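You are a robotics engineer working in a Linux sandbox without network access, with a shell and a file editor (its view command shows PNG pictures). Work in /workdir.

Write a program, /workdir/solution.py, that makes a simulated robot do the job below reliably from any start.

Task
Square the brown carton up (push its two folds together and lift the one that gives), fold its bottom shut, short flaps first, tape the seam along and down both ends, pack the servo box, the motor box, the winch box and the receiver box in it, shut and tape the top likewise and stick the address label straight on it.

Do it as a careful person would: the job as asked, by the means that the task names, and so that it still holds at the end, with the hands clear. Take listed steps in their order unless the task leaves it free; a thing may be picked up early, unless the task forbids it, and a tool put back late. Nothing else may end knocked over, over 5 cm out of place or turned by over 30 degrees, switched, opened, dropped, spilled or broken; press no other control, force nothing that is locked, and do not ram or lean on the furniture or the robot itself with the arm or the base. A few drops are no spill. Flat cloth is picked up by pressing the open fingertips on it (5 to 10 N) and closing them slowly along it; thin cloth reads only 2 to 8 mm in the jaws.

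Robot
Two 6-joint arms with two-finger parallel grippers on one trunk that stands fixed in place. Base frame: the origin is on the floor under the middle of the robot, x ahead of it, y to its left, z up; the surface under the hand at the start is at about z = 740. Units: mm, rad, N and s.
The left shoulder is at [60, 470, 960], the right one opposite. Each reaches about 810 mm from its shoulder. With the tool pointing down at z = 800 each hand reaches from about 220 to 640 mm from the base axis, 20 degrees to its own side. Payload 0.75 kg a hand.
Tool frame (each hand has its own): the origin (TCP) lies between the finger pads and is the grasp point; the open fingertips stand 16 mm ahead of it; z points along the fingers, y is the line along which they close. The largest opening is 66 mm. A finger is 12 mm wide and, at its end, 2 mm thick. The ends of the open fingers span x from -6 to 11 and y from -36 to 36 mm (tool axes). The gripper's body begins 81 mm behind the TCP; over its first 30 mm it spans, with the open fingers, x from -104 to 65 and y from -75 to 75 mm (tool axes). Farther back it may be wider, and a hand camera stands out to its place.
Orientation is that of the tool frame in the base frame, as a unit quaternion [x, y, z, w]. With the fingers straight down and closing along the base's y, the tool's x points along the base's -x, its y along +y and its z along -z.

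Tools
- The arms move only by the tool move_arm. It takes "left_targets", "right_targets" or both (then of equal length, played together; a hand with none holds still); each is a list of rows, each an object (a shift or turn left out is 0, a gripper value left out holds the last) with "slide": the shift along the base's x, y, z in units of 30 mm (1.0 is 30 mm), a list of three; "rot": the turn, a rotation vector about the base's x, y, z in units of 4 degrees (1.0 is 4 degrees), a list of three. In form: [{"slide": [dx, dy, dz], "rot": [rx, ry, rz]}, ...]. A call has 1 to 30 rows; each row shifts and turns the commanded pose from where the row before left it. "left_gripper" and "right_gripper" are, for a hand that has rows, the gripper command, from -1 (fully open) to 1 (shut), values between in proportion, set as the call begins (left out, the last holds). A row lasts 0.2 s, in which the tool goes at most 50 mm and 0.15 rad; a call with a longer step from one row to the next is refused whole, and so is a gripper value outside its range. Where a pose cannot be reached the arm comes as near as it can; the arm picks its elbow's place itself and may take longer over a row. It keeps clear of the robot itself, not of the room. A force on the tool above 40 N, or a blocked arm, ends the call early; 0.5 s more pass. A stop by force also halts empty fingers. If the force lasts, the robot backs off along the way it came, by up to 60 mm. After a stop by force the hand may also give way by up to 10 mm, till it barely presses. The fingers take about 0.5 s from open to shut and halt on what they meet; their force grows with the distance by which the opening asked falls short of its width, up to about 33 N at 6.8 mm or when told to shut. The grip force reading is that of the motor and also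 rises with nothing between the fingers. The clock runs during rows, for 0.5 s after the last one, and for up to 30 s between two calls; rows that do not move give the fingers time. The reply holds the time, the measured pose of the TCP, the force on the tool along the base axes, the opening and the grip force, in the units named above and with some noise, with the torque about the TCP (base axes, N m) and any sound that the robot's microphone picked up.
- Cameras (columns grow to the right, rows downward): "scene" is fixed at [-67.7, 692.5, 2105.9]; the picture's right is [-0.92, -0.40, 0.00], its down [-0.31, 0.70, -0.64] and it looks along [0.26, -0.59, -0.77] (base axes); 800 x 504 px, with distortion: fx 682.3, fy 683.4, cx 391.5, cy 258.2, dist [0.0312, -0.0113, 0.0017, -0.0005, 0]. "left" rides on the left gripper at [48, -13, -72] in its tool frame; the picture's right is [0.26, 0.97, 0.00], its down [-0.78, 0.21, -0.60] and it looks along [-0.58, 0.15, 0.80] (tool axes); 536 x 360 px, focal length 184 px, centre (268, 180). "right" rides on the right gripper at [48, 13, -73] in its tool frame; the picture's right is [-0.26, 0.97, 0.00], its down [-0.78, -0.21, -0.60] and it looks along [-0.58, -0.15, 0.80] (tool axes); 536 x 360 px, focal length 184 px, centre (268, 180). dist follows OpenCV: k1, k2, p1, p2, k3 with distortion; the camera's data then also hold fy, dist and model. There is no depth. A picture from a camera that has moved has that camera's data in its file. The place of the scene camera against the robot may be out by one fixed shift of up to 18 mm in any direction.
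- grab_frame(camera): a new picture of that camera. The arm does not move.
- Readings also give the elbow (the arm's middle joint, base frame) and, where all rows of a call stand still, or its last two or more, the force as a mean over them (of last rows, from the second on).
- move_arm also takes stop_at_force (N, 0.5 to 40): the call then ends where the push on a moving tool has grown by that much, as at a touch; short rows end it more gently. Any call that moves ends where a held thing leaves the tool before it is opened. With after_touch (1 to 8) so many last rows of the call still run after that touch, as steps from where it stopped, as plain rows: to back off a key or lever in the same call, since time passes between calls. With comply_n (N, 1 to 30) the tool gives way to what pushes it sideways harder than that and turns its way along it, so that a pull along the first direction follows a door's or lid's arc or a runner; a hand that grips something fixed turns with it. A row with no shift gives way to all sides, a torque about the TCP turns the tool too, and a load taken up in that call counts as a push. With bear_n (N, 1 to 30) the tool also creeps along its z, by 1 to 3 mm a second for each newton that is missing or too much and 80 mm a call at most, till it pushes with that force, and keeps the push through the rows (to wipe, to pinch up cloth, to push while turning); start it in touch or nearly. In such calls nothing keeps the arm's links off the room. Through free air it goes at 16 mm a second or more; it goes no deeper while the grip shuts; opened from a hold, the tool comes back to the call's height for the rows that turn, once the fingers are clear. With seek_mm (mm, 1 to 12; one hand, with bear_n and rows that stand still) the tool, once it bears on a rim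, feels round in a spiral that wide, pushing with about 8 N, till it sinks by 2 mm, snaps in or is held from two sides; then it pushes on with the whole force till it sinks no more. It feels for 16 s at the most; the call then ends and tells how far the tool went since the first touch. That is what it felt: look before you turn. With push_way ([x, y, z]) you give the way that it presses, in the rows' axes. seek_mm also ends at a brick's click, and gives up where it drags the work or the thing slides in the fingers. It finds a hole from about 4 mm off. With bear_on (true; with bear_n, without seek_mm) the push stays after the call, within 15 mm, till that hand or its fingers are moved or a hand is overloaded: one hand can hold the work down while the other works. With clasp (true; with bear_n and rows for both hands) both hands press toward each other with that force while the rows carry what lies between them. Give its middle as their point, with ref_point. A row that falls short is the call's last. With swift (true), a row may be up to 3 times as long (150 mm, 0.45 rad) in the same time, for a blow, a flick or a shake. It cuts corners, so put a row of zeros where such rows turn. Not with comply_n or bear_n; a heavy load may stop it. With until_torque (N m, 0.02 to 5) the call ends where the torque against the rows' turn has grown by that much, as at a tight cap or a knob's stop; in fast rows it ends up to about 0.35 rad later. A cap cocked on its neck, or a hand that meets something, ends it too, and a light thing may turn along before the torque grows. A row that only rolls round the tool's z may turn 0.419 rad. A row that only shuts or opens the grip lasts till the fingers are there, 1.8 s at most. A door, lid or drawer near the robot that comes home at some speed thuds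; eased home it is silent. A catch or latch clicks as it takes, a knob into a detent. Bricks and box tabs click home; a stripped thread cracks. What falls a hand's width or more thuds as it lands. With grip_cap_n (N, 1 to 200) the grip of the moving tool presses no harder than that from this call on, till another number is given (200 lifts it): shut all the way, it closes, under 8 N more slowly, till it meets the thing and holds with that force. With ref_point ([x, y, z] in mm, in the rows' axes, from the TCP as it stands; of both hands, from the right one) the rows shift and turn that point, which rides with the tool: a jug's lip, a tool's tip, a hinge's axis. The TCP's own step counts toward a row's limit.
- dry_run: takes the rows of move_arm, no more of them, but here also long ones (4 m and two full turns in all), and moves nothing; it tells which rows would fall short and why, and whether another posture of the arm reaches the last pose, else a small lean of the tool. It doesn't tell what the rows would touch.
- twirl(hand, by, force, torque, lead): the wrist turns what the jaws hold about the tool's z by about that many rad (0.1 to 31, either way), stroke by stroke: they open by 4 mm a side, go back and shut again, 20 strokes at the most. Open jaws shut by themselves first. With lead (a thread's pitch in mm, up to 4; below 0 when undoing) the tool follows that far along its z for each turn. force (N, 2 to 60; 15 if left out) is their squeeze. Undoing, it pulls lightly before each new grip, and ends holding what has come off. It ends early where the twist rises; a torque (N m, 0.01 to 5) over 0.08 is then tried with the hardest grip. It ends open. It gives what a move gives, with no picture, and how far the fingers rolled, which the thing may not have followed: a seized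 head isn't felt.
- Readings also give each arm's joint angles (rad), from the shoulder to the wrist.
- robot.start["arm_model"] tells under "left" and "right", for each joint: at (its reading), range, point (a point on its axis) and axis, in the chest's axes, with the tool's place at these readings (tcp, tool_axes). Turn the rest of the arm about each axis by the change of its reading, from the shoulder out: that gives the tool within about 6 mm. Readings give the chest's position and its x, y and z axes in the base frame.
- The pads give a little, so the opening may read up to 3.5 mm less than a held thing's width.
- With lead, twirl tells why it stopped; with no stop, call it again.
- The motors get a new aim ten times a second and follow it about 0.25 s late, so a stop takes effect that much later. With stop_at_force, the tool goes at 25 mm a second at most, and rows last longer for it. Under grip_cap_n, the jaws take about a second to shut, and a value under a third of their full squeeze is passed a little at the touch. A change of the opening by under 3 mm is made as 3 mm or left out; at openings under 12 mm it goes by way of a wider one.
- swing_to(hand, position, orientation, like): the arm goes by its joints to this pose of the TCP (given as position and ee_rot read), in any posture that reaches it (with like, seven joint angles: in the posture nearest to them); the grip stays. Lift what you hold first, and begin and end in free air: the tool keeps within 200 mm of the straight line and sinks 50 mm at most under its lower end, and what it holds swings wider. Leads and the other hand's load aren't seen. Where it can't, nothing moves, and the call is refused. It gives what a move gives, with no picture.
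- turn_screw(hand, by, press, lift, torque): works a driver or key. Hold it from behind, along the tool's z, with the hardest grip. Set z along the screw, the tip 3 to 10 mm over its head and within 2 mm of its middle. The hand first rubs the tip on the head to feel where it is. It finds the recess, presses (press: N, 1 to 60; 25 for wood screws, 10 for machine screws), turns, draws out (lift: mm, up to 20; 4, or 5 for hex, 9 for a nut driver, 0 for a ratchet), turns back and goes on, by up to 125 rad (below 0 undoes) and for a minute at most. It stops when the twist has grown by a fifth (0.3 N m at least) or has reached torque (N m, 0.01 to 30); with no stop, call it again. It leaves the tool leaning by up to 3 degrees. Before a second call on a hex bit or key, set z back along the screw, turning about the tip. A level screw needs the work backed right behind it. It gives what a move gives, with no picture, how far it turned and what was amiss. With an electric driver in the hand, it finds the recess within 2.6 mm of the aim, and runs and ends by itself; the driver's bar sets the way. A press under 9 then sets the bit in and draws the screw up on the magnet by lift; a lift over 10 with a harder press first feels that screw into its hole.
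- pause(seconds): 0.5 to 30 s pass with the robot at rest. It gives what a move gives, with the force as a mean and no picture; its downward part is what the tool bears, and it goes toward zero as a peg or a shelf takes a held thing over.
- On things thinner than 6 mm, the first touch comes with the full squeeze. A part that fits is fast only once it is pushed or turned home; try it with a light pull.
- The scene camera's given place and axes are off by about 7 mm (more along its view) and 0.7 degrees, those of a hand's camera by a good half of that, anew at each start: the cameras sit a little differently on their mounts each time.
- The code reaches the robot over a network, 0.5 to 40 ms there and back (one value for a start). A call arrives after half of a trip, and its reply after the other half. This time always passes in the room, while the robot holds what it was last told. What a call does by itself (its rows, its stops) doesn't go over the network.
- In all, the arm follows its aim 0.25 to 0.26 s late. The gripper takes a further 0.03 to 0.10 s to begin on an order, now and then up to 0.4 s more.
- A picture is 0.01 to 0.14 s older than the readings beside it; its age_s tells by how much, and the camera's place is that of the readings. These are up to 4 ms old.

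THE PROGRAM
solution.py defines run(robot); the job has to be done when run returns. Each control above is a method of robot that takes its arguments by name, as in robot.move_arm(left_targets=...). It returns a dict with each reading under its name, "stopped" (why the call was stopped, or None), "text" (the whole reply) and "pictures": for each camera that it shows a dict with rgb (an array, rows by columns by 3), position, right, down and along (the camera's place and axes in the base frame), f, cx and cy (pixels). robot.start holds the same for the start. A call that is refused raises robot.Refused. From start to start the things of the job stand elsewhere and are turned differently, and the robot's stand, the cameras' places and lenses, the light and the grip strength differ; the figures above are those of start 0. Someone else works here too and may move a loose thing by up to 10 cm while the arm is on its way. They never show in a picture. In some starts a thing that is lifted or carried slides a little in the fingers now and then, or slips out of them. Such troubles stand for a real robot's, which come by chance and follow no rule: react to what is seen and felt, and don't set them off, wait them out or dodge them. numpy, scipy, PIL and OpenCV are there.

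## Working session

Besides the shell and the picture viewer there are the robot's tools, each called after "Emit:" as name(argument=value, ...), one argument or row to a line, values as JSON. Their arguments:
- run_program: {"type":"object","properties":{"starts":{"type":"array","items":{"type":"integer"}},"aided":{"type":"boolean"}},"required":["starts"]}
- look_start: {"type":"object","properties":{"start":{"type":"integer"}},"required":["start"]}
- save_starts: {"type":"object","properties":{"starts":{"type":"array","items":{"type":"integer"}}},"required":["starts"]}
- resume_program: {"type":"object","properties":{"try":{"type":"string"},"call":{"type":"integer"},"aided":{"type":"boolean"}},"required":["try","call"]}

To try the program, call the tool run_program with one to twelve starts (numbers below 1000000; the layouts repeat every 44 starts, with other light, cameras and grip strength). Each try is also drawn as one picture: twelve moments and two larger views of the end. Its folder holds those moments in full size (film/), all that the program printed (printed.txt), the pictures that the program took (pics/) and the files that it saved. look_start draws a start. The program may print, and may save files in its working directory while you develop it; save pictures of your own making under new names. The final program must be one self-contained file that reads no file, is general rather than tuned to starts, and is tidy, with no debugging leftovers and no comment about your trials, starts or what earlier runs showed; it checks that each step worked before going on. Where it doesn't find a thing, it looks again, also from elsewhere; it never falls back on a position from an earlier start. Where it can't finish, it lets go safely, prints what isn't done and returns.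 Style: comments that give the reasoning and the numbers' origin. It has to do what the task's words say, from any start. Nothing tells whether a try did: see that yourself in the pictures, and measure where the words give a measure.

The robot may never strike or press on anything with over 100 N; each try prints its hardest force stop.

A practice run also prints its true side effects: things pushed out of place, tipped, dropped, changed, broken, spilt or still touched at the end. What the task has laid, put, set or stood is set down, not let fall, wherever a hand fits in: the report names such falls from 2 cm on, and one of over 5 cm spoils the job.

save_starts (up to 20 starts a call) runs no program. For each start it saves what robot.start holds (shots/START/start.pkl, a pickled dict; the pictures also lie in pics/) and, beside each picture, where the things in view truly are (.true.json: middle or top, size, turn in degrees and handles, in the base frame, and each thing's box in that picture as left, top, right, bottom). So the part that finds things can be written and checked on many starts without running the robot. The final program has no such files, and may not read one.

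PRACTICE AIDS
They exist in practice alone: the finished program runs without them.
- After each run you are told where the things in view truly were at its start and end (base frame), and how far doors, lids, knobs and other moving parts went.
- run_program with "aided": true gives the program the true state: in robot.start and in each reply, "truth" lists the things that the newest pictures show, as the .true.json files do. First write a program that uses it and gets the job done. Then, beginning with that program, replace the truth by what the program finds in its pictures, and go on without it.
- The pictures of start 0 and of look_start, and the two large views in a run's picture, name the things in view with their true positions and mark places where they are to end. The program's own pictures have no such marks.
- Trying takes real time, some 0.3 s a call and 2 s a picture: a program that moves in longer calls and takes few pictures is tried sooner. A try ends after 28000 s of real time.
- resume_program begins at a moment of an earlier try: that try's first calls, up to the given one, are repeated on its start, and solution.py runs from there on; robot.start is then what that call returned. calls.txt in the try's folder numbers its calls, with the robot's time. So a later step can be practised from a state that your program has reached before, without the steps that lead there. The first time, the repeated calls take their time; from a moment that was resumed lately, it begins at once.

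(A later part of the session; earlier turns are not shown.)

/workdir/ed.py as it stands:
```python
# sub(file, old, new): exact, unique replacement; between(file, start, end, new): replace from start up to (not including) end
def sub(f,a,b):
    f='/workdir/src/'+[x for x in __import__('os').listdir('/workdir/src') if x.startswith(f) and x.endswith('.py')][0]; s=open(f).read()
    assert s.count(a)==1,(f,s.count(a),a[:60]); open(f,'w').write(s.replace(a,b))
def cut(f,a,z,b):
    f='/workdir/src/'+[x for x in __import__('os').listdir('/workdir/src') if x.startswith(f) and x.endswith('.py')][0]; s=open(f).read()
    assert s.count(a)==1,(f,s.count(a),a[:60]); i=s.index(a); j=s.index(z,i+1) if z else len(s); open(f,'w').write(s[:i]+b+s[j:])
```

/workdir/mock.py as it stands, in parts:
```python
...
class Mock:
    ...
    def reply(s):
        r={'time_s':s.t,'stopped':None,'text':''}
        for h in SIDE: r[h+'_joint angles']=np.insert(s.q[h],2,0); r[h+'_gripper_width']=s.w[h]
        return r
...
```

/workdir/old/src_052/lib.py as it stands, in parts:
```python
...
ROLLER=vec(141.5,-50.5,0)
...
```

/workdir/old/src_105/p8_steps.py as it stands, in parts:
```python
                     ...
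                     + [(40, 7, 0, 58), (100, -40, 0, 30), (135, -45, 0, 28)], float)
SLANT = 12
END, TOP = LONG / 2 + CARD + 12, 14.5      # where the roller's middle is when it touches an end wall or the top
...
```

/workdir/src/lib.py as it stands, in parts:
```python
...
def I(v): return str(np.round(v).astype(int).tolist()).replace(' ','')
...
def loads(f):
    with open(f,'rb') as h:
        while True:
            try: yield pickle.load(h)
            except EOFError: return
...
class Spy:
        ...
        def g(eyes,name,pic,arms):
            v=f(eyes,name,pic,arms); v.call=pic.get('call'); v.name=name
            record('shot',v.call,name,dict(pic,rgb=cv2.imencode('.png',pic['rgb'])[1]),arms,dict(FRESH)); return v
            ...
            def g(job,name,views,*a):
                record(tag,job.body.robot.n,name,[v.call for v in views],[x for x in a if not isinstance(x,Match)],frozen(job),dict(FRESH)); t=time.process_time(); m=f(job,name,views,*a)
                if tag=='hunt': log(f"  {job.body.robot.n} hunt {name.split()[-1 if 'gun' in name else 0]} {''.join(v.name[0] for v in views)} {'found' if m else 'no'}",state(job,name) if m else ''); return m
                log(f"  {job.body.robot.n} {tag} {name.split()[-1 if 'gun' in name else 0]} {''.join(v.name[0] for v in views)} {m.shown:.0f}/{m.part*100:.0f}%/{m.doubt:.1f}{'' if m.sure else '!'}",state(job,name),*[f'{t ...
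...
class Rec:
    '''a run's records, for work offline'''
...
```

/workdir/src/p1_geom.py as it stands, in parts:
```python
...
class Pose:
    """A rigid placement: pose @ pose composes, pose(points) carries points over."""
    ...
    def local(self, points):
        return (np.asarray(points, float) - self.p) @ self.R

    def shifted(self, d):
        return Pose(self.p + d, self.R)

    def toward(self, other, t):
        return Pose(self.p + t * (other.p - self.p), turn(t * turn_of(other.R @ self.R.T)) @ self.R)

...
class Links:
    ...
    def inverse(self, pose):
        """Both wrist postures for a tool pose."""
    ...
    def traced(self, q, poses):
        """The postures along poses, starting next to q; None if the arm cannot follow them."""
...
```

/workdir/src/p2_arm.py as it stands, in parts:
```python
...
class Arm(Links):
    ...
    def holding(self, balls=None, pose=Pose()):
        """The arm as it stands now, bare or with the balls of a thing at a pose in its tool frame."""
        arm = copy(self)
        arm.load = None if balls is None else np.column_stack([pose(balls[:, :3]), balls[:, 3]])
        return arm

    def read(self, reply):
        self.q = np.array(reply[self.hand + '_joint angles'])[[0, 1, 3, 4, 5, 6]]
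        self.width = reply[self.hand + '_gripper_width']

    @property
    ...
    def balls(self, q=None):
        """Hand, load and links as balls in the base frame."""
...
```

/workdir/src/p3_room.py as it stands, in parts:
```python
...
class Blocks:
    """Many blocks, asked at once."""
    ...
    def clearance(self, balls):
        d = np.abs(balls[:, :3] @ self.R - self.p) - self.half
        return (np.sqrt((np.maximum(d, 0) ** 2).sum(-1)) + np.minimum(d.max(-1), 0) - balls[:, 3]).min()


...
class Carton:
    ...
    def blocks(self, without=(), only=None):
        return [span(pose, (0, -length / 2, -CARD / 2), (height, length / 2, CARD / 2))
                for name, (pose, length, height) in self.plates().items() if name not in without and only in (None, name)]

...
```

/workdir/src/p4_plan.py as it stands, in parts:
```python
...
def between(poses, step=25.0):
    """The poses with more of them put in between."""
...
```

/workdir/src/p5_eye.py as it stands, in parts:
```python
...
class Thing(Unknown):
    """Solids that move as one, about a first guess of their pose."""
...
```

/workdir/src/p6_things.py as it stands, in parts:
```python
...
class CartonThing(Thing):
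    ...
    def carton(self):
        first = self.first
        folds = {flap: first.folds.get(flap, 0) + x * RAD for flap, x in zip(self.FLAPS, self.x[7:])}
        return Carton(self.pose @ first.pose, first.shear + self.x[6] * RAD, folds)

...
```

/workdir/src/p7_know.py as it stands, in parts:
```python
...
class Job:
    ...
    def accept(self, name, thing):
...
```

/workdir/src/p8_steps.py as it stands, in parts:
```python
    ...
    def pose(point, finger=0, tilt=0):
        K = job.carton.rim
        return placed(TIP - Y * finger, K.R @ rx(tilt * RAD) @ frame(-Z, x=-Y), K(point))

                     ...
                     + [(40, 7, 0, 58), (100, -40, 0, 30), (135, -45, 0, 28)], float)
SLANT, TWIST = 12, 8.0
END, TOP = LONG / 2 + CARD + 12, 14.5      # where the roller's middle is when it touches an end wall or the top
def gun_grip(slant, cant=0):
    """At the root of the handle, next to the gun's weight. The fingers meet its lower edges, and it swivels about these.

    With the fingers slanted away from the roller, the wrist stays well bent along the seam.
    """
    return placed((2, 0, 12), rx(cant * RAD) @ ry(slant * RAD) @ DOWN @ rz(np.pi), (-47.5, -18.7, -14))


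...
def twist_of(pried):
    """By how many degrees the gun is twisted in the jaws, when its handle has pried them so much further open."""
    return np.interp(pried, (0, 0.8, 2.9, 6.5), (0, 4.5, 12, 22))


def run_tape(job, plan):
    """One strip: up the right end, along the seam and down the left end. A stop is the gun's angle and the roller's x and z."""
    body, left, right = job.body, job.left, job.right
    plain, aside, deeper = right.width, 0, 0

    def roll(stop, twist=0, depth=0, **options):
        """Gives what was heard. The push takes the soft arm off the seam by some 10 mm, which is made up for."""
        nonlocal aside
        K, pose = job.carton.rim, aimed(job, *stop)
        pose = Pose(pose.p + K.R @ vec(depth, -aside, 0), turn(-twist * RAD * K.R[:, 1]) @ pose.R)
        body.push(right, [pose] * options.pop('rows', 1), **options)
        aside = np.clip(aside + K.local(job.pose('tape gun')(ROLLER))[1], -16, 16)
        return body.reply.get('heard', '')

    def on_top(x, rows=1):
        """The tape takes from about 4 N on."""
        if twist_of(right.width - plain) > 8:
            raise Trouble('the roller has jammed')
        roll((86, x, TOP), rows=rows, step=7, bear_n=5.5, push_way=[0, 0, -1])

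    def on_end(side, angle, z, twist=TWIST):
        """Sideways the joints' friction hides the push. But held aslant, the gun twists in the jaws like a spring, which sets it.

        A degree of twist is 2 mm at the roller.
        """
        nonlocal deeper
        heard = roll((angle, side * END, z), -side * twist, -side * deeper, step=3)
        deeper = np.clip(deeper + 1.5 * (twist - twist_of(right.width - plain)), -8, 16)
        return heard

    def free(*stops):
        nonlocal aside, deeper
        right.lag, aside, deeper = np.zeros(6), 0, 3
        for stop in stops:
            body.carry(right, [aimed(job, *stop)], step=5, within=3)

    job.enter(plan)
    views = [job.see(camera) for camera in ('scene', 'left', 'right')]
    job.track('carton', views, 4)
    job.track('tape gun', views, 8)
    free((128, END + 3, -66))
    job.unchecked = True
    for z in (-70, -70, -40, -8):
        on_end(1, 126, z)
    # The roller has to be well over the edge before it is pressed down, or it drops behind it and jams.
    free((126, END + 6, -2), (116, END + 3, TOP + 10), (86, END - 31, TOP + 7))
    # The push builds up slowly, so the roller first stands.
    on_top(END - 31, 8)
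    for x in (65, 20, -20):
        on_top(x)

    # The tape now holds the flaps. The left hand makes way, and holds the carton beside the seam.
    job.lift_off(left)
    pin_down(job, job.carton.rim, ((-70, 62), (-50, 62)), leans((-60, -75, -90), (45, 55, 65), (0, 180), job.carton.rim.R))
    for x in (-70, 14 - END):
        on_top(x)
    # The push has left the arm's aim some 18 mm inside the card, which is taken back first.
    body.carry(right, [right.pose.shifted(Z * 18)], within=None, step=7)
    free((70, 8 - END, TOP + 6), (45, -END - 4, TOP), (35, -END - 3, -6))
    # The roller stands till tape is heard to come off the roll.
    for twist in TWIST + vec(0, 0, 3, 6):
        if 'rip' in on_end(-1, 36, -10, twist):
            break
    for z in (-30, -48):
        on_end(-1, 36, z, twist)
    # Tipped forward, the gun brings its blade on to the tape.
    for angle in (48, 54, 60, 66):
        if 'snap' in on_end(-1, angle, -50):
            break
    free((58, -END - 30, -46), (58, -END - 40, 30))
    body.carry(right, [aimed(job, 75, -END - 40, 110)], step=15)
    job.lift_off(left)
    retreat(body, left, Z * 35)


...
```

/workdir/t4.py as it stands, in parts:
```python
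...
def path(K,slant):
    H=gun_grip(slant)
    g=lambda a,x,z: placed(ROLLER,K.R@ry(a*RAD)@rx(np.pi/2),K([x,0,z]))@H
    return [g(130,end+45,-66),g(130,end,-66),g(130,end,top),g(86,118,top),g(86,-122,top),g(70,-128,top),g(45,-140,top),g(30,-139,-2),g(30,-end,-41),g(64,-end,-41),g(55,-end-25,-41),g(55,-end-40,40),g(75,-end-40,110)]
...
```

```bash
cd /workdir; cat src/p7_know.py
```

```text
# ---------------------------------------------------------------- keeping track of the things

class Moved(Trouble):
    """A thing is not where the step was planned for."""


GUN_BLOCKS = ([((-154, -30, -29), (-15, -4, 18), Pose()), ((60, -63, -29), (154, -10, 29), Pose())]
              + [((-53, -22, -29), (53, 22, 25), Pose((40, 7.5, 0), rz(k * np.pi / 4))) for k in range(4)])


class Job:
    """The robot and what is known about the things."""

    def __init__(self, robot):
        self.body = Body(robot)
        self.left, self.right = self.body.arms
        self.eyes = self.carton = None
        self.last_seen = None      # the carton as the pictures last showed it
        self.places = {}           # name: pose, of what lies about
        self.packed = {}           # name: pose in the carton's frame
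        self.held = {}             # name: arm and pose in its tool frame
        self.unsure = []           # what the survey has not shown clearly
        self.home = {}             # name: pose at the start
        self.origin = {}           # name: pose to put it back to
        self.taped = set()         # the carton's ends whose flaps are held down by tape
        self.sealed = set()        # those on which the strip has been seen to be whole
        self.unchecked = False     # whether tape has been run since it was last looked at
        self.leeway = 3            # by how many mm the hand's balls, which are on the large side, may overlap a thing

    # ---- what is where

    def pose(self, name):
        if name == 'carton':
            return Pose(self.carton.middle, self.carton.pose.R)
        if name in self.held:
            return self.held[name][0].pose @ self.held[name][1]
        return self.carton.pose @ self.packed[name] if name in self.packed else self.places[name]

    def block(self, name):
        return Block(self.pose(name), SIZES[name])

    def set_walls(self):
        """The leaflet leans back from behind the feeder, and a wall stands beyond the gun."""
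        x, y, _ = self.places['feeder'].p
        self.leaflet = span(Pose((x + 95, y, TABLE), ry(25 * RAD)), (0, -540, 0), (300, -70, 320))
        self.wall = span(Pose((0, y - 870, TABLE)), (-400, -300, -300), (1200, 0, 1200))

    def room(self, without=()):
        """Everything that lies about, but for the carton."""
        feeder = self.places['feeder']
        blocks = [span(feeder, (-36, -61, -75), (88, 61, 2)), span(feeder, (-58, -39, -2), (0, 39, 2)), self.leaflet, self.wall]
        if 'tape gun' in self.places:
            blocks += [span(self.places['tape gun'] @ part, low, high) for low, high, part in GUN_BLOCKS]
        return blocks + [self.block(name) for name in self.places if name in SIZES and name not in without]

    def everything(self):
        return self.room() + self.carton.blocks() if self.carton else UNSEEN_ROOM

    def things(self, without=None):
        found = [Thing(SHAPES[name], self.pose(name)) for name in (*self.places, *self.packed, *self.held) if name != without]
        return found + [CartonThing(self.carton)] * (without != 'carton')

    # ---- looking

    def begin(self):
        self.eyes = Eyes(self.body)
        things, matches = calibrate(self.eyes, survey(self.body, self.eyes))
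        for arm in self.body.arms:
            arm.goal = arm.correct(self.eyes.joints[arm.hand].x).pose
        self.carton = self.last_seen = things.pop('carton').carton
        self.places = {name: thing.pose for name, thing in things.items()}
        self.set_walls()
        self.unsure = [name for name in things if matches[name].score < 0.6]

    def see(self, camera):
        return self.eyes.view(*self.eyes.shoot(camera))

    def glance(self, name):
        """Views from the scene camera, and from those hands that have the thing before their cameras."""
        names, middle = ['scene'], self.pose(name).p
        for arm in self.body.arms:
            local = (arm.pose @ nominal_mount(arm.hand)).local(middle)
            if local[2] + (130 if name == 'carton' else 50) > 0.7 * np.linalg.norm(local[:2]):
                names.append(arm.hand)
        return [self.see(camera) for camera in names]

    def look(self, arm, point, bearings, tilts=(15, 35), distances=(300, 360), gaze=19):
        """Takes an empty hand to where its camera sees a point along one of these directions; gives that view.

        The point then lies `gaze` degrees from the tool's axis; from 27 on the fingers are in the way.
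        """
        mount, options = nominal_mount(arm.hand), []
        upright = ry(gaze * RAD)
        for R, distance in product(leans(bearings, tilts, (0, 90, 180, 270)), distances):
            options.append([placed(mount.p, R @ upright, point - R[:, 2] * distance)] * 2)
        plan = self.plan(arm, options, self.everything(), [], enough=30)
        if plan.room < 15:
            raise Trouble('the %s hand has no room to look from there' % arm.hand)
        travel(self.body, arm, plan.posture, self.everything(), step=45)
        self.body.hands({arm: OPEN})
        return self.see(arm.hand)

    def guess(self, name, spread, state=None):
        """A thing as it is thought to be, or in another state, free to move as far as it can."""
        if name in self.held:
            arm, pose = self.held[name]
            return HeldThing(SHAPES[name], arm.pose, state or pose, spread)
        if name != 'carton':
            return Thing(SHAPES[name], state or self.pose(name), spread * ON_TABLE)
        carton = state or self.carton
        flaps = {flap: 7 if flap in carton.loose_flaps else 1.5
                 for flap in CartonThing.FLAPS if carton.shear > 20 * RAD and flap[1] not in self.taped}
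        return CartonThing(carton, spread * ON_TABLE, 1 if self.taped else 6, flaps)

    def accept(self, name, thing):
        if name == 'carton':
            self.carton = self.last_seen = thing.carton
        elif name in self.held:
            arm, before = self.held[name]
            self.held[name] = arm, arm.pose.inv() @ thing.pose
            arm.load[:, :3] = self.held[name][1](before.local(arm.load[:, :3]))
        elif name in self.packed:
            self.packed[name] = self.carton.pose.inv() @ thing.pose
        else:
            self.places[name] = thing.pose

    def odd_flaps(self, carton):
        """How many loose flaps would be where a hand is, or stay right down with nothing on them."""
        if self.unchecked or carton.up in self.taped:
            return 0
        balls = np.vstack([arm.balls() for arm in self.body.arms])
        gaps = {flap: Blocks(carton.blocks(only=flap)).clearance(balls) for flap in carton.loose_flaps}
        return sum(gap < -8 or gap > 15 and carton.fold(flap) > 65 for flap, gap in gaps.items())

    def track(self, name, views, spread=8, thorough=False):
        """Fits a thing near where it is thought to be, and takes that in unless the views speak against it."""
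        others = self.things(name)
        match, thing = likeliest(views, others, [self.guess(name, spread)])

        def worth(match, thing):
            return match.support - (45 * self.odd_flaps(thing.carton) if name == 'carton' and thorough else 0)

        def consider(states):
            nonlocal match, thing
            rivals = [likeliest(views, others, [self.guess(name, spread, state)], (5, 2, 1.2)) for state in states]
            rival = max(rivals, key=lambda found: worth(*found))
            if worth(*rival) > worth(match, thing) + 20:
                match, thing = rival

        # Edges draw the fit only from near by, so a thing's other shapes and swivels are tried one by one.
        if name in self.held and match.part < 0.85:
            consider([Pose(R=ry(a * RAD)) @ self.held[name][1] for a in (-45, -30, -15, 15, 30, 45)])
        if name == 'carton' and match.part < 0.88 and not self.taped:
            consider([thing.carton.sheared(shear) for shear in thing.carton.shear + vec(-20, -10, -5, 5, 10) * RAD if shear > 0])
        for flap in thing.carton.upper_flaps[::-1] if name == 'carton' and thorough and self.carton.up else ():
            if flap in thing.carton.loose_flaps and flap[1] not in self.taped:
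                consider([thing.carton.folded({flap: a * RAD}) for a in (-25, 0, 25, 55, 90) if abs(a - thing.carton.fold(flap)) > 18])
        if match.part > 0.6:
            self.accept(name, thing)
        return match

    def states(self, name):
        """The ways in which a thing may have come to rest."""
        if name == 'carton':
            cartons = [self.carton] + [self.last_seen] * (self.last_seen is not self.carton)
            if not self.taped:
                cartons += [c.sheared(shear * RAD) for c in cartons for shear in ((42, 54, 66, 78, 90) if c.up else (3, 14, 28, 42, 56, 70))]
            return [self.guess(name, 15, c) for c in cartons]
        pose = self.pose(name)
        if name not in GOODS:
            return [self.guess(name, 15)]
        ground = self.ground(pose.p)
        return [self.guess(name, 15)] + [self.guess(name, 15, Pose((*pose.p[:2], ground + np.abs(R[2]) @ SIZES[name] / 2), R))
                                         for R in (np.eye(3), ry(np.pi / 2), rx(np.pi / 2))]

    def ground(self, point):
        """The height at which a box would lie here: on the carton's floor, on the board or on the table."""
        board = self.block('board')
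        if self.carton.encloses(point):
            return TABLE + 2 * CARD
        return TABLE + 2 * board.half[2] * np.all(np.abs(board.pose.local(point)[:2]) < board.half[:2])

    def hunt(self, name, views, far, known):
        """Searches the views for a thing in each of its states, up to `far` from where it was; tells if that beats the known match."""
        others, views = self.things(name), [view.frozen() for view in views]
        step, turns = (9, range(-75, 91, 15)) if name in GOODS else (12, range(-40, 41, 10) if far < 200 else range(-180, 180, 12))
        candidates = (thing.moved(Pose(Z * (self.ground(thing.pose.p) - self.ground(state.pose.p)) * (name in GOODS)))
                      for state in self.states(name)
                      for thing in search(views, others, state, patch(far, far, step), np.array(turns) * RAD)[:3])
        match, thing = likeliest(views, others, candidates, enough=0.85 if name == 'carton' else 0.7)
        better = match.part > 0.6 and match.shown > 20 and match.support > known.support + 8
        if better:
            self.accept(name, thing)
        return better

    def find(self, name, arms=None, spread=8):
        """Makes sure of where a thing is; if need be, those of the arms that are free go and look from other sides."""
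        views, before = self.glance(name), self.pose(name).p
        free = [arm for arm in arms or (self.right, self.left) if arm.load is None and not arm.bearing]
        sides = [(arm, -arm.side * bearing) for bearing in (60, 0, 120) for arm in free]
        while True:
            match = self.track(name, views, spread, True)
            # It is sought as far as someone may have moved it; in the last looks, as far as it may have fallen.
            far = 130 if len(sides) > 1 else 240
            if name not in self.held and match.part < 0.75 and self.hunt(name, views, far, match):
                match = self.track(name, views, spread, True)
            # From one side alone, a flap or a thing that has moved may be anywhere along the line of sight.
            plain = name != 'carton' and np.linalg.norm(self.pose(name).p - before) < 10
            if match.sure and (plain or len(views) > 1) or not sides:
                break
            arm, bearing = sides.pop(0)
            try:
                views.append(self.look(arm, self.pose(name).p, (bearing - 30, bearing, bearing + 30)))
            except Trouble:
                pass
        if match.score < 0.5:
            raise Trouble('the %s is not to be seen' % name)
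        self.review(views, name)

    def review(self, views, seen):
        """Others work here too: searches for whatever else ought to show in these views and does not."""
        names, things = list(self.places), self.things()
        settled = [seen] + ['feeder'] * ('label' in self.packed or 'loose label' in self.held)      # it is known by its label
        for name, match in zip(names, fit([view.frozen() for view in views], things, things[:len(names)], [2])):
            if name not in settled and match.shown > 40 and match.part < 0.25:
                self.hunt(name, views, 130, match)

    def confirm(self, name, *plans):
        """Looks once more from the beginning of the plans, and gives their paths, shifted with the thing."""
        before, match = self.pose(name), self.track(name, self.glance(name), 5)
        if match.refuted:
            self.find(name, [plan.arm for plan in plans])
            raise Moved
        if max(np.divide(before.gap(self.pose(name)), (8, 6 * RAD))) > 1:
            raise Moved
        return [[self.pose(name) @ before.inv() @ pose for pose in plan.path] for plan in plans]

    # ---- moving among them

    def plan(self, arm, options, keep=None, work=None, **more):
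        """The best of these paths; see `choose`. The carton is the work unless told otherwise."""
        return choose(self.body, arm, options, self.room() if keep is None else keep,
                      self.carton.blocks() if work is None else work, **more)

    def enter(self, plan):
        """Takes the arm to the beginning of a planned path."""
        if plan.room < -self.leeway:
            raise Trouble('the %s hand has no room for its next step' % plan.arm.hand)
        travel(self.body, plan.arm, plan.posture, self.everything(), margin=15, within=2)
        return plan

    def reach(self, arm, *options, **more):
        return self.enter(self.plan(arm, *options, **more))

    def bear(self, arm, force):
        """Leaves the hand pressing down."""
        arm.bearing = True
        self.body.play({arm: [arm.goal] * 12}, press=[arm], bear_n=force, push_way=[0, 0, -1], bear_on=True)

    def lift_off(self, arm, aside=0):
        """Bearing down leaves the soft arm's aim up to 6 cm low, so the hand has to be seen to rise before it goes on."""
        arm.bearing = False
        self.body.go(arm, arm.pose.shifted(Z * 35 + aside), step=12, within=6)

    def touch(self, arm):
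        """Lets the fingertips down till they rest, and gives the hand's pose there."""
        self.body.push(arm, [arm.goal] * 8, bear_n=4, push_way=[0, 0, -1])
        arm.goal, arm.lag = arm.pose, np.zeros(6)      # the next move then begins without a jerk
        return arm.pose

    def take(self, name, arm, balls, pose):
        """Notes that a thing is in the jaws, at a pose in the tool frame; `balls` lie round it in its own frame."""
        self.places.pop(name, None)
        self.held[name], arm.load = (arm, pose), arm.holding(balls, pose).load

    def leave(self, name, pose=None):
        self.places[name] = pose or self.pose(name)
        self.forget(name)

    def forget(self, name):
        self.held.pop(name)[0].load = None

    def park(self, arm):
        travel(self.body, arm, PARKED[arm.hand], self.everything(), step=45)


def patient(step):
    """Begins a step anew when its thing turns out to have moved while the arm was on its way."""
    def again(*args):
        for _ in range(4):
            try:
                return step(*args)
            except Moved:
                pass
        raise Trouble('the work does not stay where it is seen')
    return again
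```

```bash
cd /workdir; cat src/lib.py
```

```text
# development loader and harness: all parts in one namespace
import glob as _g, os as _o, pickle, time, sys, re as _re, copy as _copy, traceback
SRC=_o.environ.get('SRC','/workdir/src')
for _f in sorted(_g.glob(SRC+'/p[0-9]*.py')):
    exec(compile(open(_f).read(), _f, 'exec'), globals())
np.set_printoptions(precision=1, suppress=True, linewidth=170)
def I(v): return str(np.round(v).astype(int).tolist()).replace(' ','')
def load(f): return pickle.load(open(f,'rb'))
def loads(f):
    with open(f,'rb') as h:
        while True:
            try: yield pickle.load(h)
            except EOFError: return
_print=print
TR={}; FRESH={}; LOG=[None]
def log(*a):
    if LOG[0]: print(*a,file=LOG[0],flush=True)
    else: print(*a,flush=True)
class Spy:
    """counts calls, keeps the truth, logs odd lines"""
    def __init__(s,robot,n=0): s.r=robot; s.n=n; s.start=robot.start; s.Refused=robot.Refused; s.t=0; s.see(robot.start)
    def see(s,r):
        new={t['name']:t for t in r.get('truth',[])}; FRESH.update(new); TR.update(new); s.t=r.get('time_s',s.t)
    def __getattr__(s,k):
        def f(**a):
            s.n+=1; s.args=a
            if k!='grab_frame' and s.looked: FRESH.clear()
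            s.looked=k=='grab_frame'; r=getattr(s.r,k)(**a); s.see(r)
            if k!='grab_frame':
                for l in r.get('text','').split('\n'):
                    if l.startswith('stopped'): l=l[:95]+' L%s R%s'%(I(r['left_wrist_force']),I(r['right_wrist_force']))
                    if l.strip() and not l.startswith(('left','right','chest','time_s','stops so far')): log(f'   >>{s.n}',l[:200])
            else:
                for p in r['pictures'].values(): p['call']=s.n
            return r
        return f
    looked=False
TNAME={'board':'goods board','feeder':'address label','label':'address label','loose label':'address label','tape gun':'red tape gun'}
def tfit(T):
    W={n.split()[2]:t for n,t in T.items() if n.endswith('wall')}
    th=[t['now'] if w!='back' else 180-t['now'] for w,t in W.items()]
    if not th: return None
    th=th[0]*RAD
    folds={(w,e):TR.get(f'brown carton {w} {e} flap',{'now':0})['now']*RAD for w in WALLS for e in ('top','bottom')}
    pl=Carton(Pose(),th,folds).plates(); A=[];B=[]
    for n,t in T.items():
        k=n.split()[2:]
        if n=='brown carton': key='front'
        elif n.endswith('wall'): key=k[0]
        elif n.endswith('flap'): key=(k[0],k[1])
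        else: continue
        p,l,h=pl[key]; A.append(p([h/2,0,0])); B.append(t['centre'])
    A=np.array(A);B=np.array(B,float)
    if th<10*RAD and 'brown carton' in TR: return Carton(tpose(TR['brown carton'],740),th,folds)
    if len(A)<4: return None
    R=Rot.align_vectors(B-B.mean(0),A-A.mean(0))[0].as_matrix()
    return Carton(Pose(B.mean(0)-R@A.mean(0),R),th,folds)
def tpose(t,z=None):
    c=np.array(t['centre'],float)
    if z is not None: c[2]=z
    return Pose(c,rz((t['yaw']+90*('gun' not in t['name']))*RAD))
def cs(c): return f"{(c.up or 'l')[0]}{I(c.middle)} y{c.yaw/RAD:.0f} W{c.shear/RAD:.0f} "+' '.join(f'{k[0][0]}{k[1][0]}{v/RAD:.0f}' for k,v in c.folds.items() if abs(v)>4*RAD and not(c.up and k[1]!=c.up and v>1.3))
def state(job,name):
    if name=='carton':
        c=job.carton; t=tfit(FRESH); s=cs(c)
        if t:
            s+=f' | err{I(c.middle-t.middle-job.gauge)} y{-c.swing_to(t.yaw)/RAD:.0f} W{(c.shear-t.shear)/RAD:.0f} '+' '.join(f'{k[0][0]}{k[1][0]}={v/RAD:.0f}' for k,v in t.folds.items() if abs(v-c.folds.get(k,0))>7*RAD and f'brown carton {k[0]} {k[1]} flap' in FRESH)
            if t.up!=c.up or max(np.abs(t.pose.R[2]))<.998: s+=' TILT'+str(t.pose.R[2].round(2))
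        return s
    p=job.pose(name); s=f'{I(p.p)} y{p.yaw/RAD:.0f}'; t=FRESH.get(TNAME.get(name,name))
    if name in job.held: h=job.held[name][1]; s+=f' held{I(h.p)}'+(I(turn_of(h.R@gun_grip(0).R)/RAD) if 'gun' in name else '')
    if t: s+=f" | err{I(p.p-t['centre']-job.gauge)} y{((p.yaw-tpose(t).yaw)/RAD+90)%180-90:.0f}"
    return s
def unlean(R):
    z=R[:,2]; az=np.arctan2(z[1],z[0])/RAD; t=np.arccos(np.clip(-z[2],-1,1))/RAD; M=lean(az,t,0).T@R
    return round(az),round(t),round(np.arctan2(M[1,0],M[0,0])/RAD)
def frozen(job):
    b=job.body; r,rep=b.robot,b.reply; b.robot=b.reply=None; d=pickle.dumps(job); b.robot,b.reply=r,rep; return d
REC=[None]; PEEK=set(); PEEK_CAMS=['scene']; PEEK_ROWS=[30]
def record(*a):
    if REC[0]: pickle.dump(a,REC[0]); REC[0].flush()
def wrap(owner,name,make):
    if owner: setattr(owner,name,make(getattr(owner,name)))
    else: globals()[name]=make(globals()[name])
Job.gauge=np.zeros(3)
def instrument():
    def view(f):
        def g(eyes,name,pic,arms):
            v=f(eyes,name,pic,arms); v.call=pic.get('call'); v.name=name
            record('shot',v.call,name,dict(pic,rgb=cv2.imencode('.png',pic['rgb'])[1]),arms,dict(FRESH)); return v
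        return g
    wrap(Eyes,'view',view)
    def seeing(tag):
        def make(f):
            def g(job,name,views,*a):
                record(tag,job.body.robot.n,name,[v.call for v in views],[x for x in a if not isinstance(x,Match)],frozen(job),dict(FRESH)); t=time.process_time(); m=f(job,name,views,*a)
                if tag=='hunt': log(f"  {job.body.robot.n} hunt {name.split()[-1 if 'gun' in name else 0]} {''.join(v.name[0] for v in views)} {'found' if m else 'no'}",state(job,name) if m else ''); return m
                log(f"  {job.body.robot.n} {tag} {name.split()[-1 if 'gun' in name else 0]} {''.join(v.name[0] for v in views)} {m.shown:.0f}/{m.part*100:.0f}%/{m.doubt:.1f}{'' if m.sure else '!'}",state(job,name),*[f'{time.process_time()-t:.0f}s']*(tag=='hunt')); return m
            return g
        return make
    wrap(Job,'track',seeing('track')); wrap(Job,'hunt',seeing('hunt'))
    def enter(f):
        def g(job,p):
            if p.room<6 or min(map(p.arm.slack,p.path))<15: log('    ',p.arm.hand,'room',round(p.room),unlean(p.path[0].R),'slack',round(min(map(p.arm.slack,p.path))),'q5',round(p.posture[4],1))
            return f(job,p)
        return g
    wrap(Job,'enter',enter)
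    def take(f):
        def g(b,reply):
            pre=[(a.q.copy(),a.lag.copy()) for a in b.arms] if hasattr(b.left,'q') else None; f(b,reply); r=b.robot
            if pre and hasattr(r,'args'):
                record('call',r.n,r.args,{k:v for k,v in reply.items() if k not in('pictures','truth')},{a.hand:(*p,a.q.copy(),a.goal,a.pose,a.follow(a.goal,a.joints)-a.offset) for a,p in zip(b.arms,pre)},[(x.name,x.lineno) for x in traceback.extract_stack() if 'p8_' in x.filename])
                if PEEK and any(x.name in PEEK for x in traceback.extract_stack()) and not any(x.name in('travel','look') for x in traceback.extract_stack()):
                    n=r.n; FRESH.clear()
                    for c in PEEK_CAMS: b.job.eyes.view(*b.job.eyes.shoot(c))
                    t=tfit(FRESH)
                    if t: log(f'     peek {n}',cs(t),'TILT'+str(t.pose.R[2].round(2)) if max(np.abs(t.pose.R[2]))<.999 else '')
        return g
    wrap(Body,'take',take)
    def step(n):
        def make(f):
            def g(job,*a):
                r=job.body.robot; log(f'{r.n} t{r.t:.0f} {n}',*[x if isinstance(x,(str,int)) else I(x) if isinstance(x,np.ndarray) else '' for x in a]); record('ck',r.n,n,frozen(job),dict(TR))
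                globals()['ROWS']=PEEK_ROWS[0] if n in PEEK else 30
                try: return f(job,*a)
                except Trouble as e:
                    if not hasattr(e,'told'): e.told=1; log(f'  !!{r.n} {n}:',repr(e),'line',[x.lineno for x in traceback.extract_tb(e.__traceback__) if 'p8_' in x.filename])
                    raise
            return g
        return make
    for n in 'crack_carton open_carton tip_up square_up draw_square crease_short shift_carton fold_shorts fold_first_long fold_second_long hold_seam take_gun run_tape put_gun_back put_box_back check_tape slide_shut lay_down pack_box take_label stick_label press_on return_gun'.split(): wrap(None,n,step(n))
def rundir(run): return (_g.glob(f'/workdir/runs/{run}')+_g.glob(f'/workdir/runs/{run.replace("/","_start")}')+_g.glob(f'/workdir/runs/{run}_*'))[0]
class Rec:
    '''a run's records, for work offline'''
    def __init__(s,run):
        s.all=list(loads(rundir(run)+'/rec.pkl')); s.shots={r[1]:r for r in s.all if r[0]=='shot'}; s.seen=[r for r in s.all if r[0] in('track','hunt')]
    def shot(s,n):
        _,_,name,pic,arms,_=s.shots[n]; return name,dict(pic,rgb=cv2.imdecode(pic['rgb'],1)),arms
    def at(s,n,k=0):
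        '''job, name, views of the k-th track/hunt record at call n'''
        r=[r for r in s.seen if r[1]==n][k]; job=pickle.loads(r[5]); FRESH.clear(); FRESH.update(r[6])
        for m,x in s.shots.items():
            if m<=n: TR.update(x[5])
        return job,r[2],s.views(job,r[3])
    def views(s,job,calls):
        vs=[job.eyes.view(*s.shot(c)) for c in calls]
        for v,c in zip(vs,calls): v.call=c; v.name=s.shots[c][2]
        return vs
def restore(robot,run,n):
    ck=[r for r in loads(rundir(run)+'/rec.pkl') if r[0]=='ck' and r[1]==n][0]
    job=pickle.loads(ck[3]); TR.update(ck[4]); job.body.robot=Spy(robot,n); return job
class Abort(Exception): pass
LIMIT=[5]; FAILS=Counter()
def drive(robot,first=0,last=99,resume=None,before=None):
    globals()['print']=lambda *a,**k:_print(*a,**{'file':LOG[0],**k})
    LOG[0]=open('log.txt','w'); REC[0]=open('rec.pkl','wb'); instrument(); t0=time.time()
    def fh(f):
        def g(job):
            FAILS['all']+=1
            if FAILS['all']>=LIMIT[0]: raise Abort('too many troubles')
            f(job)
        return g
    wrap(None,'free_hands',fh)
    try:
        job=restore(robot,*resume) if resume else Job(Spy(robot))
        job.body.job=job
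        for a in job.body.arms: a.bearing=getattr(a,'bearing',False)
        if before: before(job)
        for k,(what,nxt) in list(enumerate(STAGES))[first:last]:
            record('ck',job.body.robot.n,what,frozen(job),dict(TR)); log(f'== {job.body.robot.n} stage {k} {what}'); pursue(job,nxt)
            if k==0:
                t=TR.get('brown carton')
                if t: job.gauge=(job.carton.pose.p-t['centre'])*(1,1,0)
                log('gauge',I(job.gauge),*[n.split()[0][:2]+state(job,n).replace(' ','') for n in job.places])
        LIMIT[0]=99; free_hands(job); job.body.hands({arm: OPEN for arm in job.body.arms}); end='DONE'
    except Exception as e:
        end='FAILED '+repr(e)[:80]; log(traceback.format_exc(limit=-4) if not isinstance(e,(Trouble,Abort)) else '')
    log(end,f'{(time.time()-t0)/60:.0f} min cpu {time.process_time():.0f}'); _print(end)
exec(compile(open('/workdir/src/dv.py').read(),'dv','exec'),globals())
```

```bash
cd /workdir; cat src/p4_plan.py; cat t28.py; ls runs | tail -40 | tr '\n' ' '
```

```text
# ---------------------------------------------------------------- finding a way

def between(poses, step=25.0):
    """The poses with more of them put in between."""
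    out = [poses[0]]
    for a, b in zip(poses, poses[1:]):
        d, angle = a.gap(b)
        n = int(np.ceil(max(1, d / step, angle * 200 / step)))
        out += [a.toward(b, (i + 1) / n) for i in range(n)]
    return out


STAND = span(Pose(), (-400, -700, 600), (175, 700, 820))
GUARDED = Blocks([span(Pose(), (-400, -700, 600), (176, 700, 835))])


def off_guard(arm, q):
    """How clear the hand is of the zone round the stand in which the robot halts it, as dry_run tells.

    That goes by the readings, and takes hold from 2 mm before; the halt is silent, so it counts double.
    """
    balls = hand_balls(round(arm.width))
    return 2 * (GUARDED.clearance(np.column_stack([arm.told.forward(q - arm.offset)(balls[:, :3]), balls[:, 3]])) - 4)


class Space:
    """How clear an arm's postures are of the things, the table and the other arm."""

    def __init__(self, body, arm, blocks):
        self.arm, self.other = arm, body.other(arm).balls()
        self.blocks = Blocks(list(blocks) + [span(Pose(), (-400, -1200, 600), (1400, 1200, TABLE)), STAND]
                             + [span(a.shoulder, (-100, -75, -250), (60, 75, -70)) for a in body.arms])

    def room(self, q):
        balls = self.arm.balls(q)
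        return min(self.blocks.clearance(balls), apart(balls, self.other) - 10, off_guard(self.arm, q))

    def free(self, a, b, need):
        """Whether the straight way in the joints keeps the clearance that `need` asks for."""
        n = int(np.abs(b - a) @ REACH / 18) + 2
        steps = (a + t * (b - a) for t in np.random.default_rng(0).permutation(np.linspace(0, 1, n)))
        return all(self.room(q) >= need(q) for q in steps)

    def handy(self, q, like):
        """Whether rows of tool poses can lead through a posture: wrist and elbow bent, and the wrist off the shoulder's axis."""
        out = np.hypot(*self.arm.shoulder.local(self.arm.chain(q)[2])[:2])
        return joint_room(q) > 0.1 and q[4] * np.sign(like[4]) > 0.25 and q[2] > 0.6 and out > 130 and q[1] + q[2] > 0

    def way(self, a, b, margin):
        """Postures from a to b, from two random trees. Near ends that are tight themselves the margin is eased."""
        ends = [(q, self.room(q) - 1.5) for q in (a, b)]

        def need(q):
            return min([margin] + [r + 0.04 * max(0, np.abs(q - e) @ REACH - 60) for e, r in ends])

        if self.free(a, b, need):
            return [a, b]
        rng = np.random.default_rng(1)
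        trees = [[a]], [[b]]
        for k in range(4000):
            mine, theirs = trees[k % 2], trees[1 - k % 2]
            aim = mine[rng.integers(len(mine))][-1]
            if k % 3 == 0 or k < 12:      # most ways out lead up, or back along the fingers
                here = self.arm.forward(aim)
                aim = self.arm.follow(here.shifted(Z * rng.uniform(20, 120) - here.R[:, 2] * rng.uniform(0, 60)), aim)
            else:
                aim = aim + rng.normal(size=6) * rng.choice([25, 60, 130]) / REACH
            near, meet = (min(tree, key=lambda branch: np.abs(branch[-1] - aim) @ REACH) for tree in (mine, theirs))
            if self.handy(aim, a) and self.free(near[-1], aim, need):
                mine.append(near + [aim])
                if self.free(aim, meet[-1], need):
                    path = (mine[-1] + meet[::-1])[::1 if k % 2 else -1]
                    return self.shortened(self.shortened(path, need)[::-1], need)
        raise Trouble('the %s arm finds no free way' % self.arm.hand)

    def shortened(self, path, need):
        path = [a + t * (b - a) for a, b in zip(path, path[1:]) for t in (0, 0.33, 0.67)] + path[-1:]
        kept = [0]
        while kept[-1] < len(path) - 1:
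            i = kept[-1]
            kept.append(next(j for j in range(len(path) - 1, i, -1) if j == i + 1 or self.free(path[i], path[j], need)))
        return [path[i] for i in kept]

    def gate(self, a, b, margin):
        """A posture between a and b with room to swing the wrist through straight."""
        level = a[4] / (a[4] - b[4])
        for aside, lift, stretch in product((0, 0.35, 0.8), (0, 0.25, 0.5, 0.8), (0, 0.4)):
            for t in sorted(np.linspace(0, 1, 7), key=lambda t: abs(t - level)):
                ends = [a + t * (b - a) - vec(aside, lift, stretch, 0, 0, 0) for _ in range(2)]
                ends[0][4], ends[1][4] = 0.35 * np.sign(a[4]), 0.35 * np.sign(b[4])
                if self.handy(ends[0], a) and self.arm.forward(ends[0]).p[0] > 180 and self.free(*ends, lambda q: margin + 10):
                    return ends[0]
        raise Trouble('the %s arm has no room to turn its wrist over' % self.arm.hand)


# About how far the hand's parts go, in mm, for a radian of each joint.
REACH = vec(550, 550, 450, 180, 250, 110)


def swing(body, arm, way, step=35.0):
    """Moves the arm through these postures, straight in its joints."""
    track = []
    for a, b in zip(way, way[1:]):
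        poses = [arm.forward(a + t * (b - a)) for t in np.linspace(0, 1, 9)]
        d, angle = np.max([p.gap(n) for p, n in zip(poses, poses[1:])], axis=0) * 8
        n = int(np.ceil(max(1, d / step, angle * 280 / step, np.abs(b - a).max() * 250 / step)))
        track += [a + (b - a) * (i + 1) / n for i in range(n)]
    if body.play({arm: track + track[-1:]}):
        raise Trouble('the %s arm met something on its way' % arm.hand)


def retreat(body, arm, *shifts, step=18.0):
    """Takes the fingertips away by these steps, rising over the stand. A wrist that would come straight or to a stop is kept stiff."""
    way = [arm.joints]
    for shift in shifts:
        n = int(np.linalg.norm(shift) / 20) + 1
        for _ in range(n):
            before = way[-1]
            aim = arm.forward(before).shifted(shift / n)
            aim = next((aim.shifted(Z * up) for up in range(0, 60, 5) if off_guard(arm, arm.follow(aim.shifted(Z * up), before)) > 4), aim)
            q = arm.follow(aim, before)
            if (q[4] * np.sign(before[4]) < min(0.3, abs(before[4])) or joint_room(q) < min(0.08, joint_room(before))
                    or arm.slack(aim) < 8):
                q = before.copy()
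                for _ in range(5):
                    J = arm.jacobian(q)[:3]
                    q[:3] += np.linalg.solve(J @ J.T + 900 * np.eye(3), J @ (aim(TIP) - arm.forward(q)(TIP)))
            way.append(q)
    swing(body, arm, way, step + 3)


def travel(body, arm, goal, blocks, margin=22.0, within=None, step=35.0):
    """Takes the arm round the things to a posture, or to a pose in the nearest posture."""
    if isinstance(goal, Pose):
        choice = arm.postures(goal)
        if not choice:
            raise Trouble('the %s arm cannot reach its place' % arm.hand)
        goal = min(choice, key=lambda q: np.abs(q - arm.joints) @ REACH)
    space = Space(body, arm, blocks)
    if arm.joints[4] * goal[4] < 0:
        swing(body, arm, space.way(arm.joints, space.gate(arm.joints, goal, margin), margin), step)
        body.turn_wrist_over(arm)
    swing(body, arm, space.way(arm.joints, goal, margin), step)
    if within:
        end = arm.forward(goal)
        if max(np.multiply(arm.pose.gap(end), (1, 150))) > within:
            body.go(arm, end, within=within)


Plan = namedtuple('Plan', 'arm path posture room')


def choose(body, arm, options, blocks, work=(), beyond=(), enough=15.0, step=30.0):
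    """The best of several lists of poses, with the posture to begin it in and its clearance.

    `blocks` must be kept clear of all along; `work` is what the fingers are meant to touch, so only
    the rest of the hand must keep clear of it, and only in the first two poses. Poses `beyond`
    the path's end need only be within reach.
    """
    space = Space(body, arm, blocks)
    work = Blocks(work) if work else None
    best = None
    for poses in options:
        for q in arm.postures(poses[0]):
            dense = between(poses, step)
            track = arm.traced(q, dense)
            if not track or not arm.traced(track[-1], between([poses[-1], *beyond], step)):
                continue
            # Soft joints track badly at full stretch, next to a stop and with a straight wrist.
            score = -np.abs(q - arm.joints) @ REACH / 700
            score -= max(0, 35 - min(arm.slack(p) for p in poses)) / 4
            score -= max(0, 0.3 - min(joint_room(t) for t in track)) * 25
            score -= max(0, 0.4 - min(abs(t[4]) for t in track)) * 50
            room = enough
            for k, t in enumerate(track):
                if best and score + room < best[0]:
                    break
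                balls = arm.balls(t)
                body_balls = balls[balls[:, 3] > 6]
                room = min(room, space.blocks.clearance(body_balls), apart(balls, space.other) - 5, off_guard(arm, t))
                if work and k <= len(between(poses[:2], step)) - 1:
                    room = min(room, work.clearance(balls[balls[:, 3] > 11.5]))
            if not best or score + room > best[0]:
                best = score + room, Plan(arm, poses, q, room)
    if not best:
        raise Trouble('the %s arm has no posture for its next step' % arm.hand)
    return best[1]


def possible(plan, cases):
    """What `plan` gives for those cases that it can deal with."""
    found = []
    for case in cases:
        try:
            found.append(plan(case))
        except Trouble as trouble:
            last = trouble
    if not found:
        raise last
    return found
import sys,glob; sys.path.insert(0,'src')
from lib import *
import lib
class Stop(Exception): pass
for run in sys.argv[1:]:
  seen=set()
  for ck in [r for r in Rec(run).all if r[0]=='ck' and r[2]=='fold_first_long']:
    job=pickle.loads(ck[3])
    if job.carton.up in seen: continue
    seen.add(job.carton.up); job.left.width=36
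    job.body.hands=lambda *a,**k:None
    def enter(p):
        a=job.carton.rim.inv()@p.path[-2]; print(run,ck[1],cs(job.carton),'room',round(p.room),unlean(p.path[0].R),'fold',round(np.degrees(np.arctan2(abs(a.R[2,1]),abs(a.R[1,1])))),'q5',p.posture[4].round(2)); raise Stop
    job.enter=enter
    try: fold_first_long(job)
    except Stop: pass
093_start17 093_start5 093_start9 094_start5 095_start0 095_start17 095_start2 095_start9 096_start0 096_start11 096_start17 096_start9 097_start0 097_start11 097_start14 097_start3 098_start14 099_start14 100_start0 100_start14 100_start17 100_start9 101_start9 102_start0 102_start11 102_start16 102_start17 103_start16 103_start19 103_start2 103_start6 104_start1 104_start4 104_start5 104_start7 105_start4 106_start7 107_start7 108_start7 109_start7 
```

```bash
cd /workdir; cat > t32.py <<'E'
import sys,glob; sys.path.insert(0,'src')
from lib import *
import lib
def way_for(job,gun,held,most,pitch):
    right, nose = job.right, ROLLER - (0, 12, 26)
    room, loaded = Blocks(job.carton.blocks() + [job.wall]), right.holding(GUN_BALLS, held.inv())
    for aside, cant, slant, yaw, drag in product((25, 65, 105), (0, 4, 8, 12), (-12, -20, -5), (-25, -40), (0, 70, 140)):
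        grip = gun @ gun_grip(slant, cant)
        way = [grip @ Pose((0, 0, -60)), grip]
        for roll, moved, slanted, pt in ((cant, 0, 0,0), (20, 0.3, 0.1,1.2), (35, 0.7, 0.5,2.8), (46, 1, 1,4), (58, 1, 1,4),(most,1,1,pitch)):
            R = rz(moved * (yaw * RAD - gun.yaw)) @ gun.R @ ry(pt * RAD) @ rx(roll * RAD)
            hand = gun_grip(slant).toward(held, slanted)
            at = vec(*grip.p[:2], TABLE + 3) + moved * vec(-drag, aside, 0) + Z * (R @ (hand.p - nose))[2]
            way.append(Pose(at, R @ hand.R))
        way.append(way[-1].shifted(Z * 130))
        track = right.traced(right.inverse(way[0])[1], between(way))
        if (track and min(map(joint_room, track)) > 0.12 and max(q[4] for q in track) < -0.4 and min(map(right.slack, way)) > 18
                and min(room.clearance(loaded.balls(q)) for q in track[3:]) > -job.leeway):
            low=min((b[:,2]-b[:,3]).min() for b in [right.balls(q) for q in track[8:]])
            return f'{aside},{cant},{slant},{yaw},{drag} low{low-TABLE:.0f}'
    return '--'
for run in sys.argv[1:]:
  for ck in [r for r in Rec(run).all if r[0]=='ck' and r[2]=='take_gun'][:1]:
    job=pickle.loads(ck[3]); g=job.pose('tape gun')
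    print(run,I(g.p),round(g.yaw/RAD),*[f'| {way_for(job,g,gun_grip(SLANT),m,p)}' for m,p in ((58,4),(70,15),(62,35),(75,25))],flush=True)
E
python t32.py 100/0 100/14 100/17 100/9 102/11 102/16 103/19 103/2 103/6 104/1 104/4 104/5 104/7 097/3
```

```text
100/14 [462,-439,769] 12 | 25,8,-12,-25,0 low19 | 25,8,-12,-25,0 low19 | 25,8,-12,-40,0 low18 | 25,8,-12,-40,0 low18
100/17 [509,-615,769] 34 | 25,0,-12,-40,0 low15 | 65,0,-12,-40,0 low15 | -- | 105,0,-12,-40,0 low15
103/19 [518,-593,769] 9 | 25,4,-12,-25,0 low19 | 25,4,-12,-40,0 low17 | -- | 65,4,-12,-40,0 low17
103/2 [439,-537,769] 16 | 25,4,-12,-25,0 low18 | 25,4,-12,-40,0 low17 | 105,4,-12,-40,0 low17 | 65,4,-12,-40,0 low17
103/6 [630,-440,769] 5 | 25,4,-20,-25,0 low18 | 25,4,-20,-25,0 low18 | 25,4,-20,-40,0 low18 | 25,4,-20,-25,0 low18
104/1 [459,-515,769] 4 | 25,8,-12,-25,0 low19 | 25,8,-12,-40,0 low18 | 65,8,-12,-40,0 low18 | 25,8,-12,-40,0 low18
104/4 [453,-482,769] -6 | 25,8,-5,-25,0 low21 | 25,8,-5,-25,0 low21 | 25,8,-5,-40,0 low19 | 25,8,-5,-40,0 low19
104/5 [419,-598,769] 10 | 25,0,-12,-25,0 low17 | 65,0,-12,-40,0 low17 | -- | --
104/7 [525,-549,769] 7 | 25,4,-12,-25,0 low19 | 25,4,-12,-40,0 low18 | 105,4,-12,-40,0 low18 | 25,4,-12,-40,0 low18
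097/3 [447,-448,769] 15 | 25,8,-12,-25,0 low18 | 25,8,-12,-40,0 low18 | 65,8,-12,-40,0 low18 | 25,8,-12,-40,0 low18
```

```bash
cd /workdir; cat > /tmp/e.py <<'E'
from ed import *
sub('p8','''    for aside, cant, slant, yaw, drag in product((25, 65, 105), (0, 4, 8, 12), (-12, -20, -5), (-25, -40), (0, 70, 140)):
        grip = gun @ gun_grip(slant, cant)
        way = [grip @ Pose((0, 0, -60)), grip]
        for roll, moved, slanted in ((cant, 0, 0), (20, 0.3, 0.1), (35, 0.7, 0.5), (46, 1, 1), (58, 1, 1)):
            R = rz(moved * (yaw * RAD - gun.yaw)) @ gun.R @ ry(4 * moved * RAD) @ rx(roll * RAD)
''','''    for most, aside, cant, slant, yaw, drag in product((70, 59), (25, 65, 105), (0, 4, 8, 12), (-12, -20, -5), (-25, -40), (0, 70, 140)):
        grip = gun @ gun_grip(slant, cant)
        way = [grip @ Pose((0, 0, -60)), grip]
        for roll, moved, slanted in ((cant, 0, 0), (20, 0.3, 0.1), (35, 0.7, 0.5), (46, 1, 1), (58, 1, 1), (most, 1, 1)):
            # The handle rises as the hand comes level, to keep that off the table.
            R = rz(moved * (yaw * RAD - gun.yaw)) @ gun.R @ ry(max(4 * moved, roll - 55) * RAD) @ rx(roll * RAD)
''')
sub('p8','SLANT, TWIST = 12, 8.0','SLANT = 12')
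sub('p2',"""        self.width = reply[self.hand + '_gripper_width']
""","""        self.width, self.squeeze = reply[self.hand + '_gripper_width'], reply[self.hand + '_gripper_force']
""")
sub('p8','''    plain, aside, deeper = right.width, 0, 0
''','''    plain, aside, deeper = right.width, 0, 0
    # The twist at which the roller pushes hard enough; a weak grip gives much more.
    enough = np.interp(right.squeeze, (22, 26, 31), (21, 14, 7))
''')
sub('p8','''        if twist_of(right.width - plain) > 8:
''','''        if twist_of(right.width - plain) > 10:
''')
sub('p8','def on_end(side, angle, z, twist=TWIST):','def on_end(side, angle, z, twist=enough):')
sub('p8','''    free((128, END + 3, -66))
''','''    free((128, END + 28, -66), (128, END + 3, -66))
''')
sub('p8','''    for x in (-70, 14 - END):
        on_top(x)
''','''    for x in (-70, 14 - END):
        on_top(x)
    # Twisting, the gun creeps out of the jaws. On the top the roller's height is known, which tells how far.
    gun = job.pose('tape gun')
    job.accept('tape gun', Thing(SHAPES['tape gun'], gun.shifted(Z * (TOP - 1 - job.carton.rim.local(gun(ROLLER))[2]))))
''')
sub('p8','for twist in TWIST + vec(0, 0, 3, 6):','for twist in enough + vec(0, 0, 3, 6):')
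sub('p8','for angle in (48, 54, 60, 66):','for angle in (48, 54, 60):')
E
python /tmp/e.py; python t29.py 104 2>&1 | head -30; grep -n "class Thing" -A22 src/p5_eye.py
```

```text
104/1 249 b | 3/0 16/11r | -2/0r -3/0r -3/0r -3/0r -3/0rr -3/0r | 8/8r 17/19r 22/19s
104/4 247 b | 2/1 17/15r (r) | -5/0 -7/0r -6/0r -6/0r -6/0rr -0/1r | 5/7r 16/18r 20/20s
104/5 261 b | 0/0 11/11rr | -3/0r -3/0r -3/0r -3/0r -3/0rr -4/0r | 7/5rr 15/14r 20/17s
104/5 655 t | -1/0r 7/7rsrr | -0/0r 1/0r 0/0r 1/0r 0/0r -1/0rr | 4/1r 10/8rr 18/13 17/13s
104/7 223 b | 5/8 27/29r (r) | 18/24r 35/55r 48/125 63/227 (r)
104/7 319 b | 6/6 26/24 (r) (r) | -7/0 -8/0r -7/0r -7/0r -5/0rr -1/0r | 27/37 41/55s 50/73 55/73 53/71 51/71 54/71 57/71 59/71
104/7 441 b
104/7 507 b
104/7 586 b | 5/6 24/24 (r) | -6/0 -7/0r -6/0r -6/0r -5/0rr -5/0r | 27/34 42/55s 51/71 60/68 57/68 54/68 56/68 61/68 63/68
104/7 718 b | 6/6 25/24 (r) (r) | -8/0 -7/0r -7/0r -6/0r -6/-2rr -6/-2r | 25/32 41/52s 49/68 63/71 58/71 59/71 60/71 64/71 66/71
62:class Thing(Unknown):
63-    """Solids that move as one, about a first guess of their pose."""
64-
65-    def __init__(self, solids, guess, spread=(0,) * 6):
66-        super().__init__(spread)
67-        self.solids, self.guess = solids, guess
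68-
69-    @property
70-    def pose(self):
71-        return Pose(self.guess.p + self.x[:3], turn(self.x[3:6] * RAD) @ self.guess.R)
72-
73-    def poses(self):
74-        return [self.pose] * len(self.solids)
75-
76-    def moved(self, motion):
77-        thing = copy(self)
78-        thing.guess, thing.x = motion @ self.pose, np.r_[[0.0] * 6, self.x[6:]]
79-        return thing
80-
81-
82-def stacked(things):
83-    """Axes and places of all the things' solids."""
84-    poses = [pose for thing in things for pose in thing.poses()]
```

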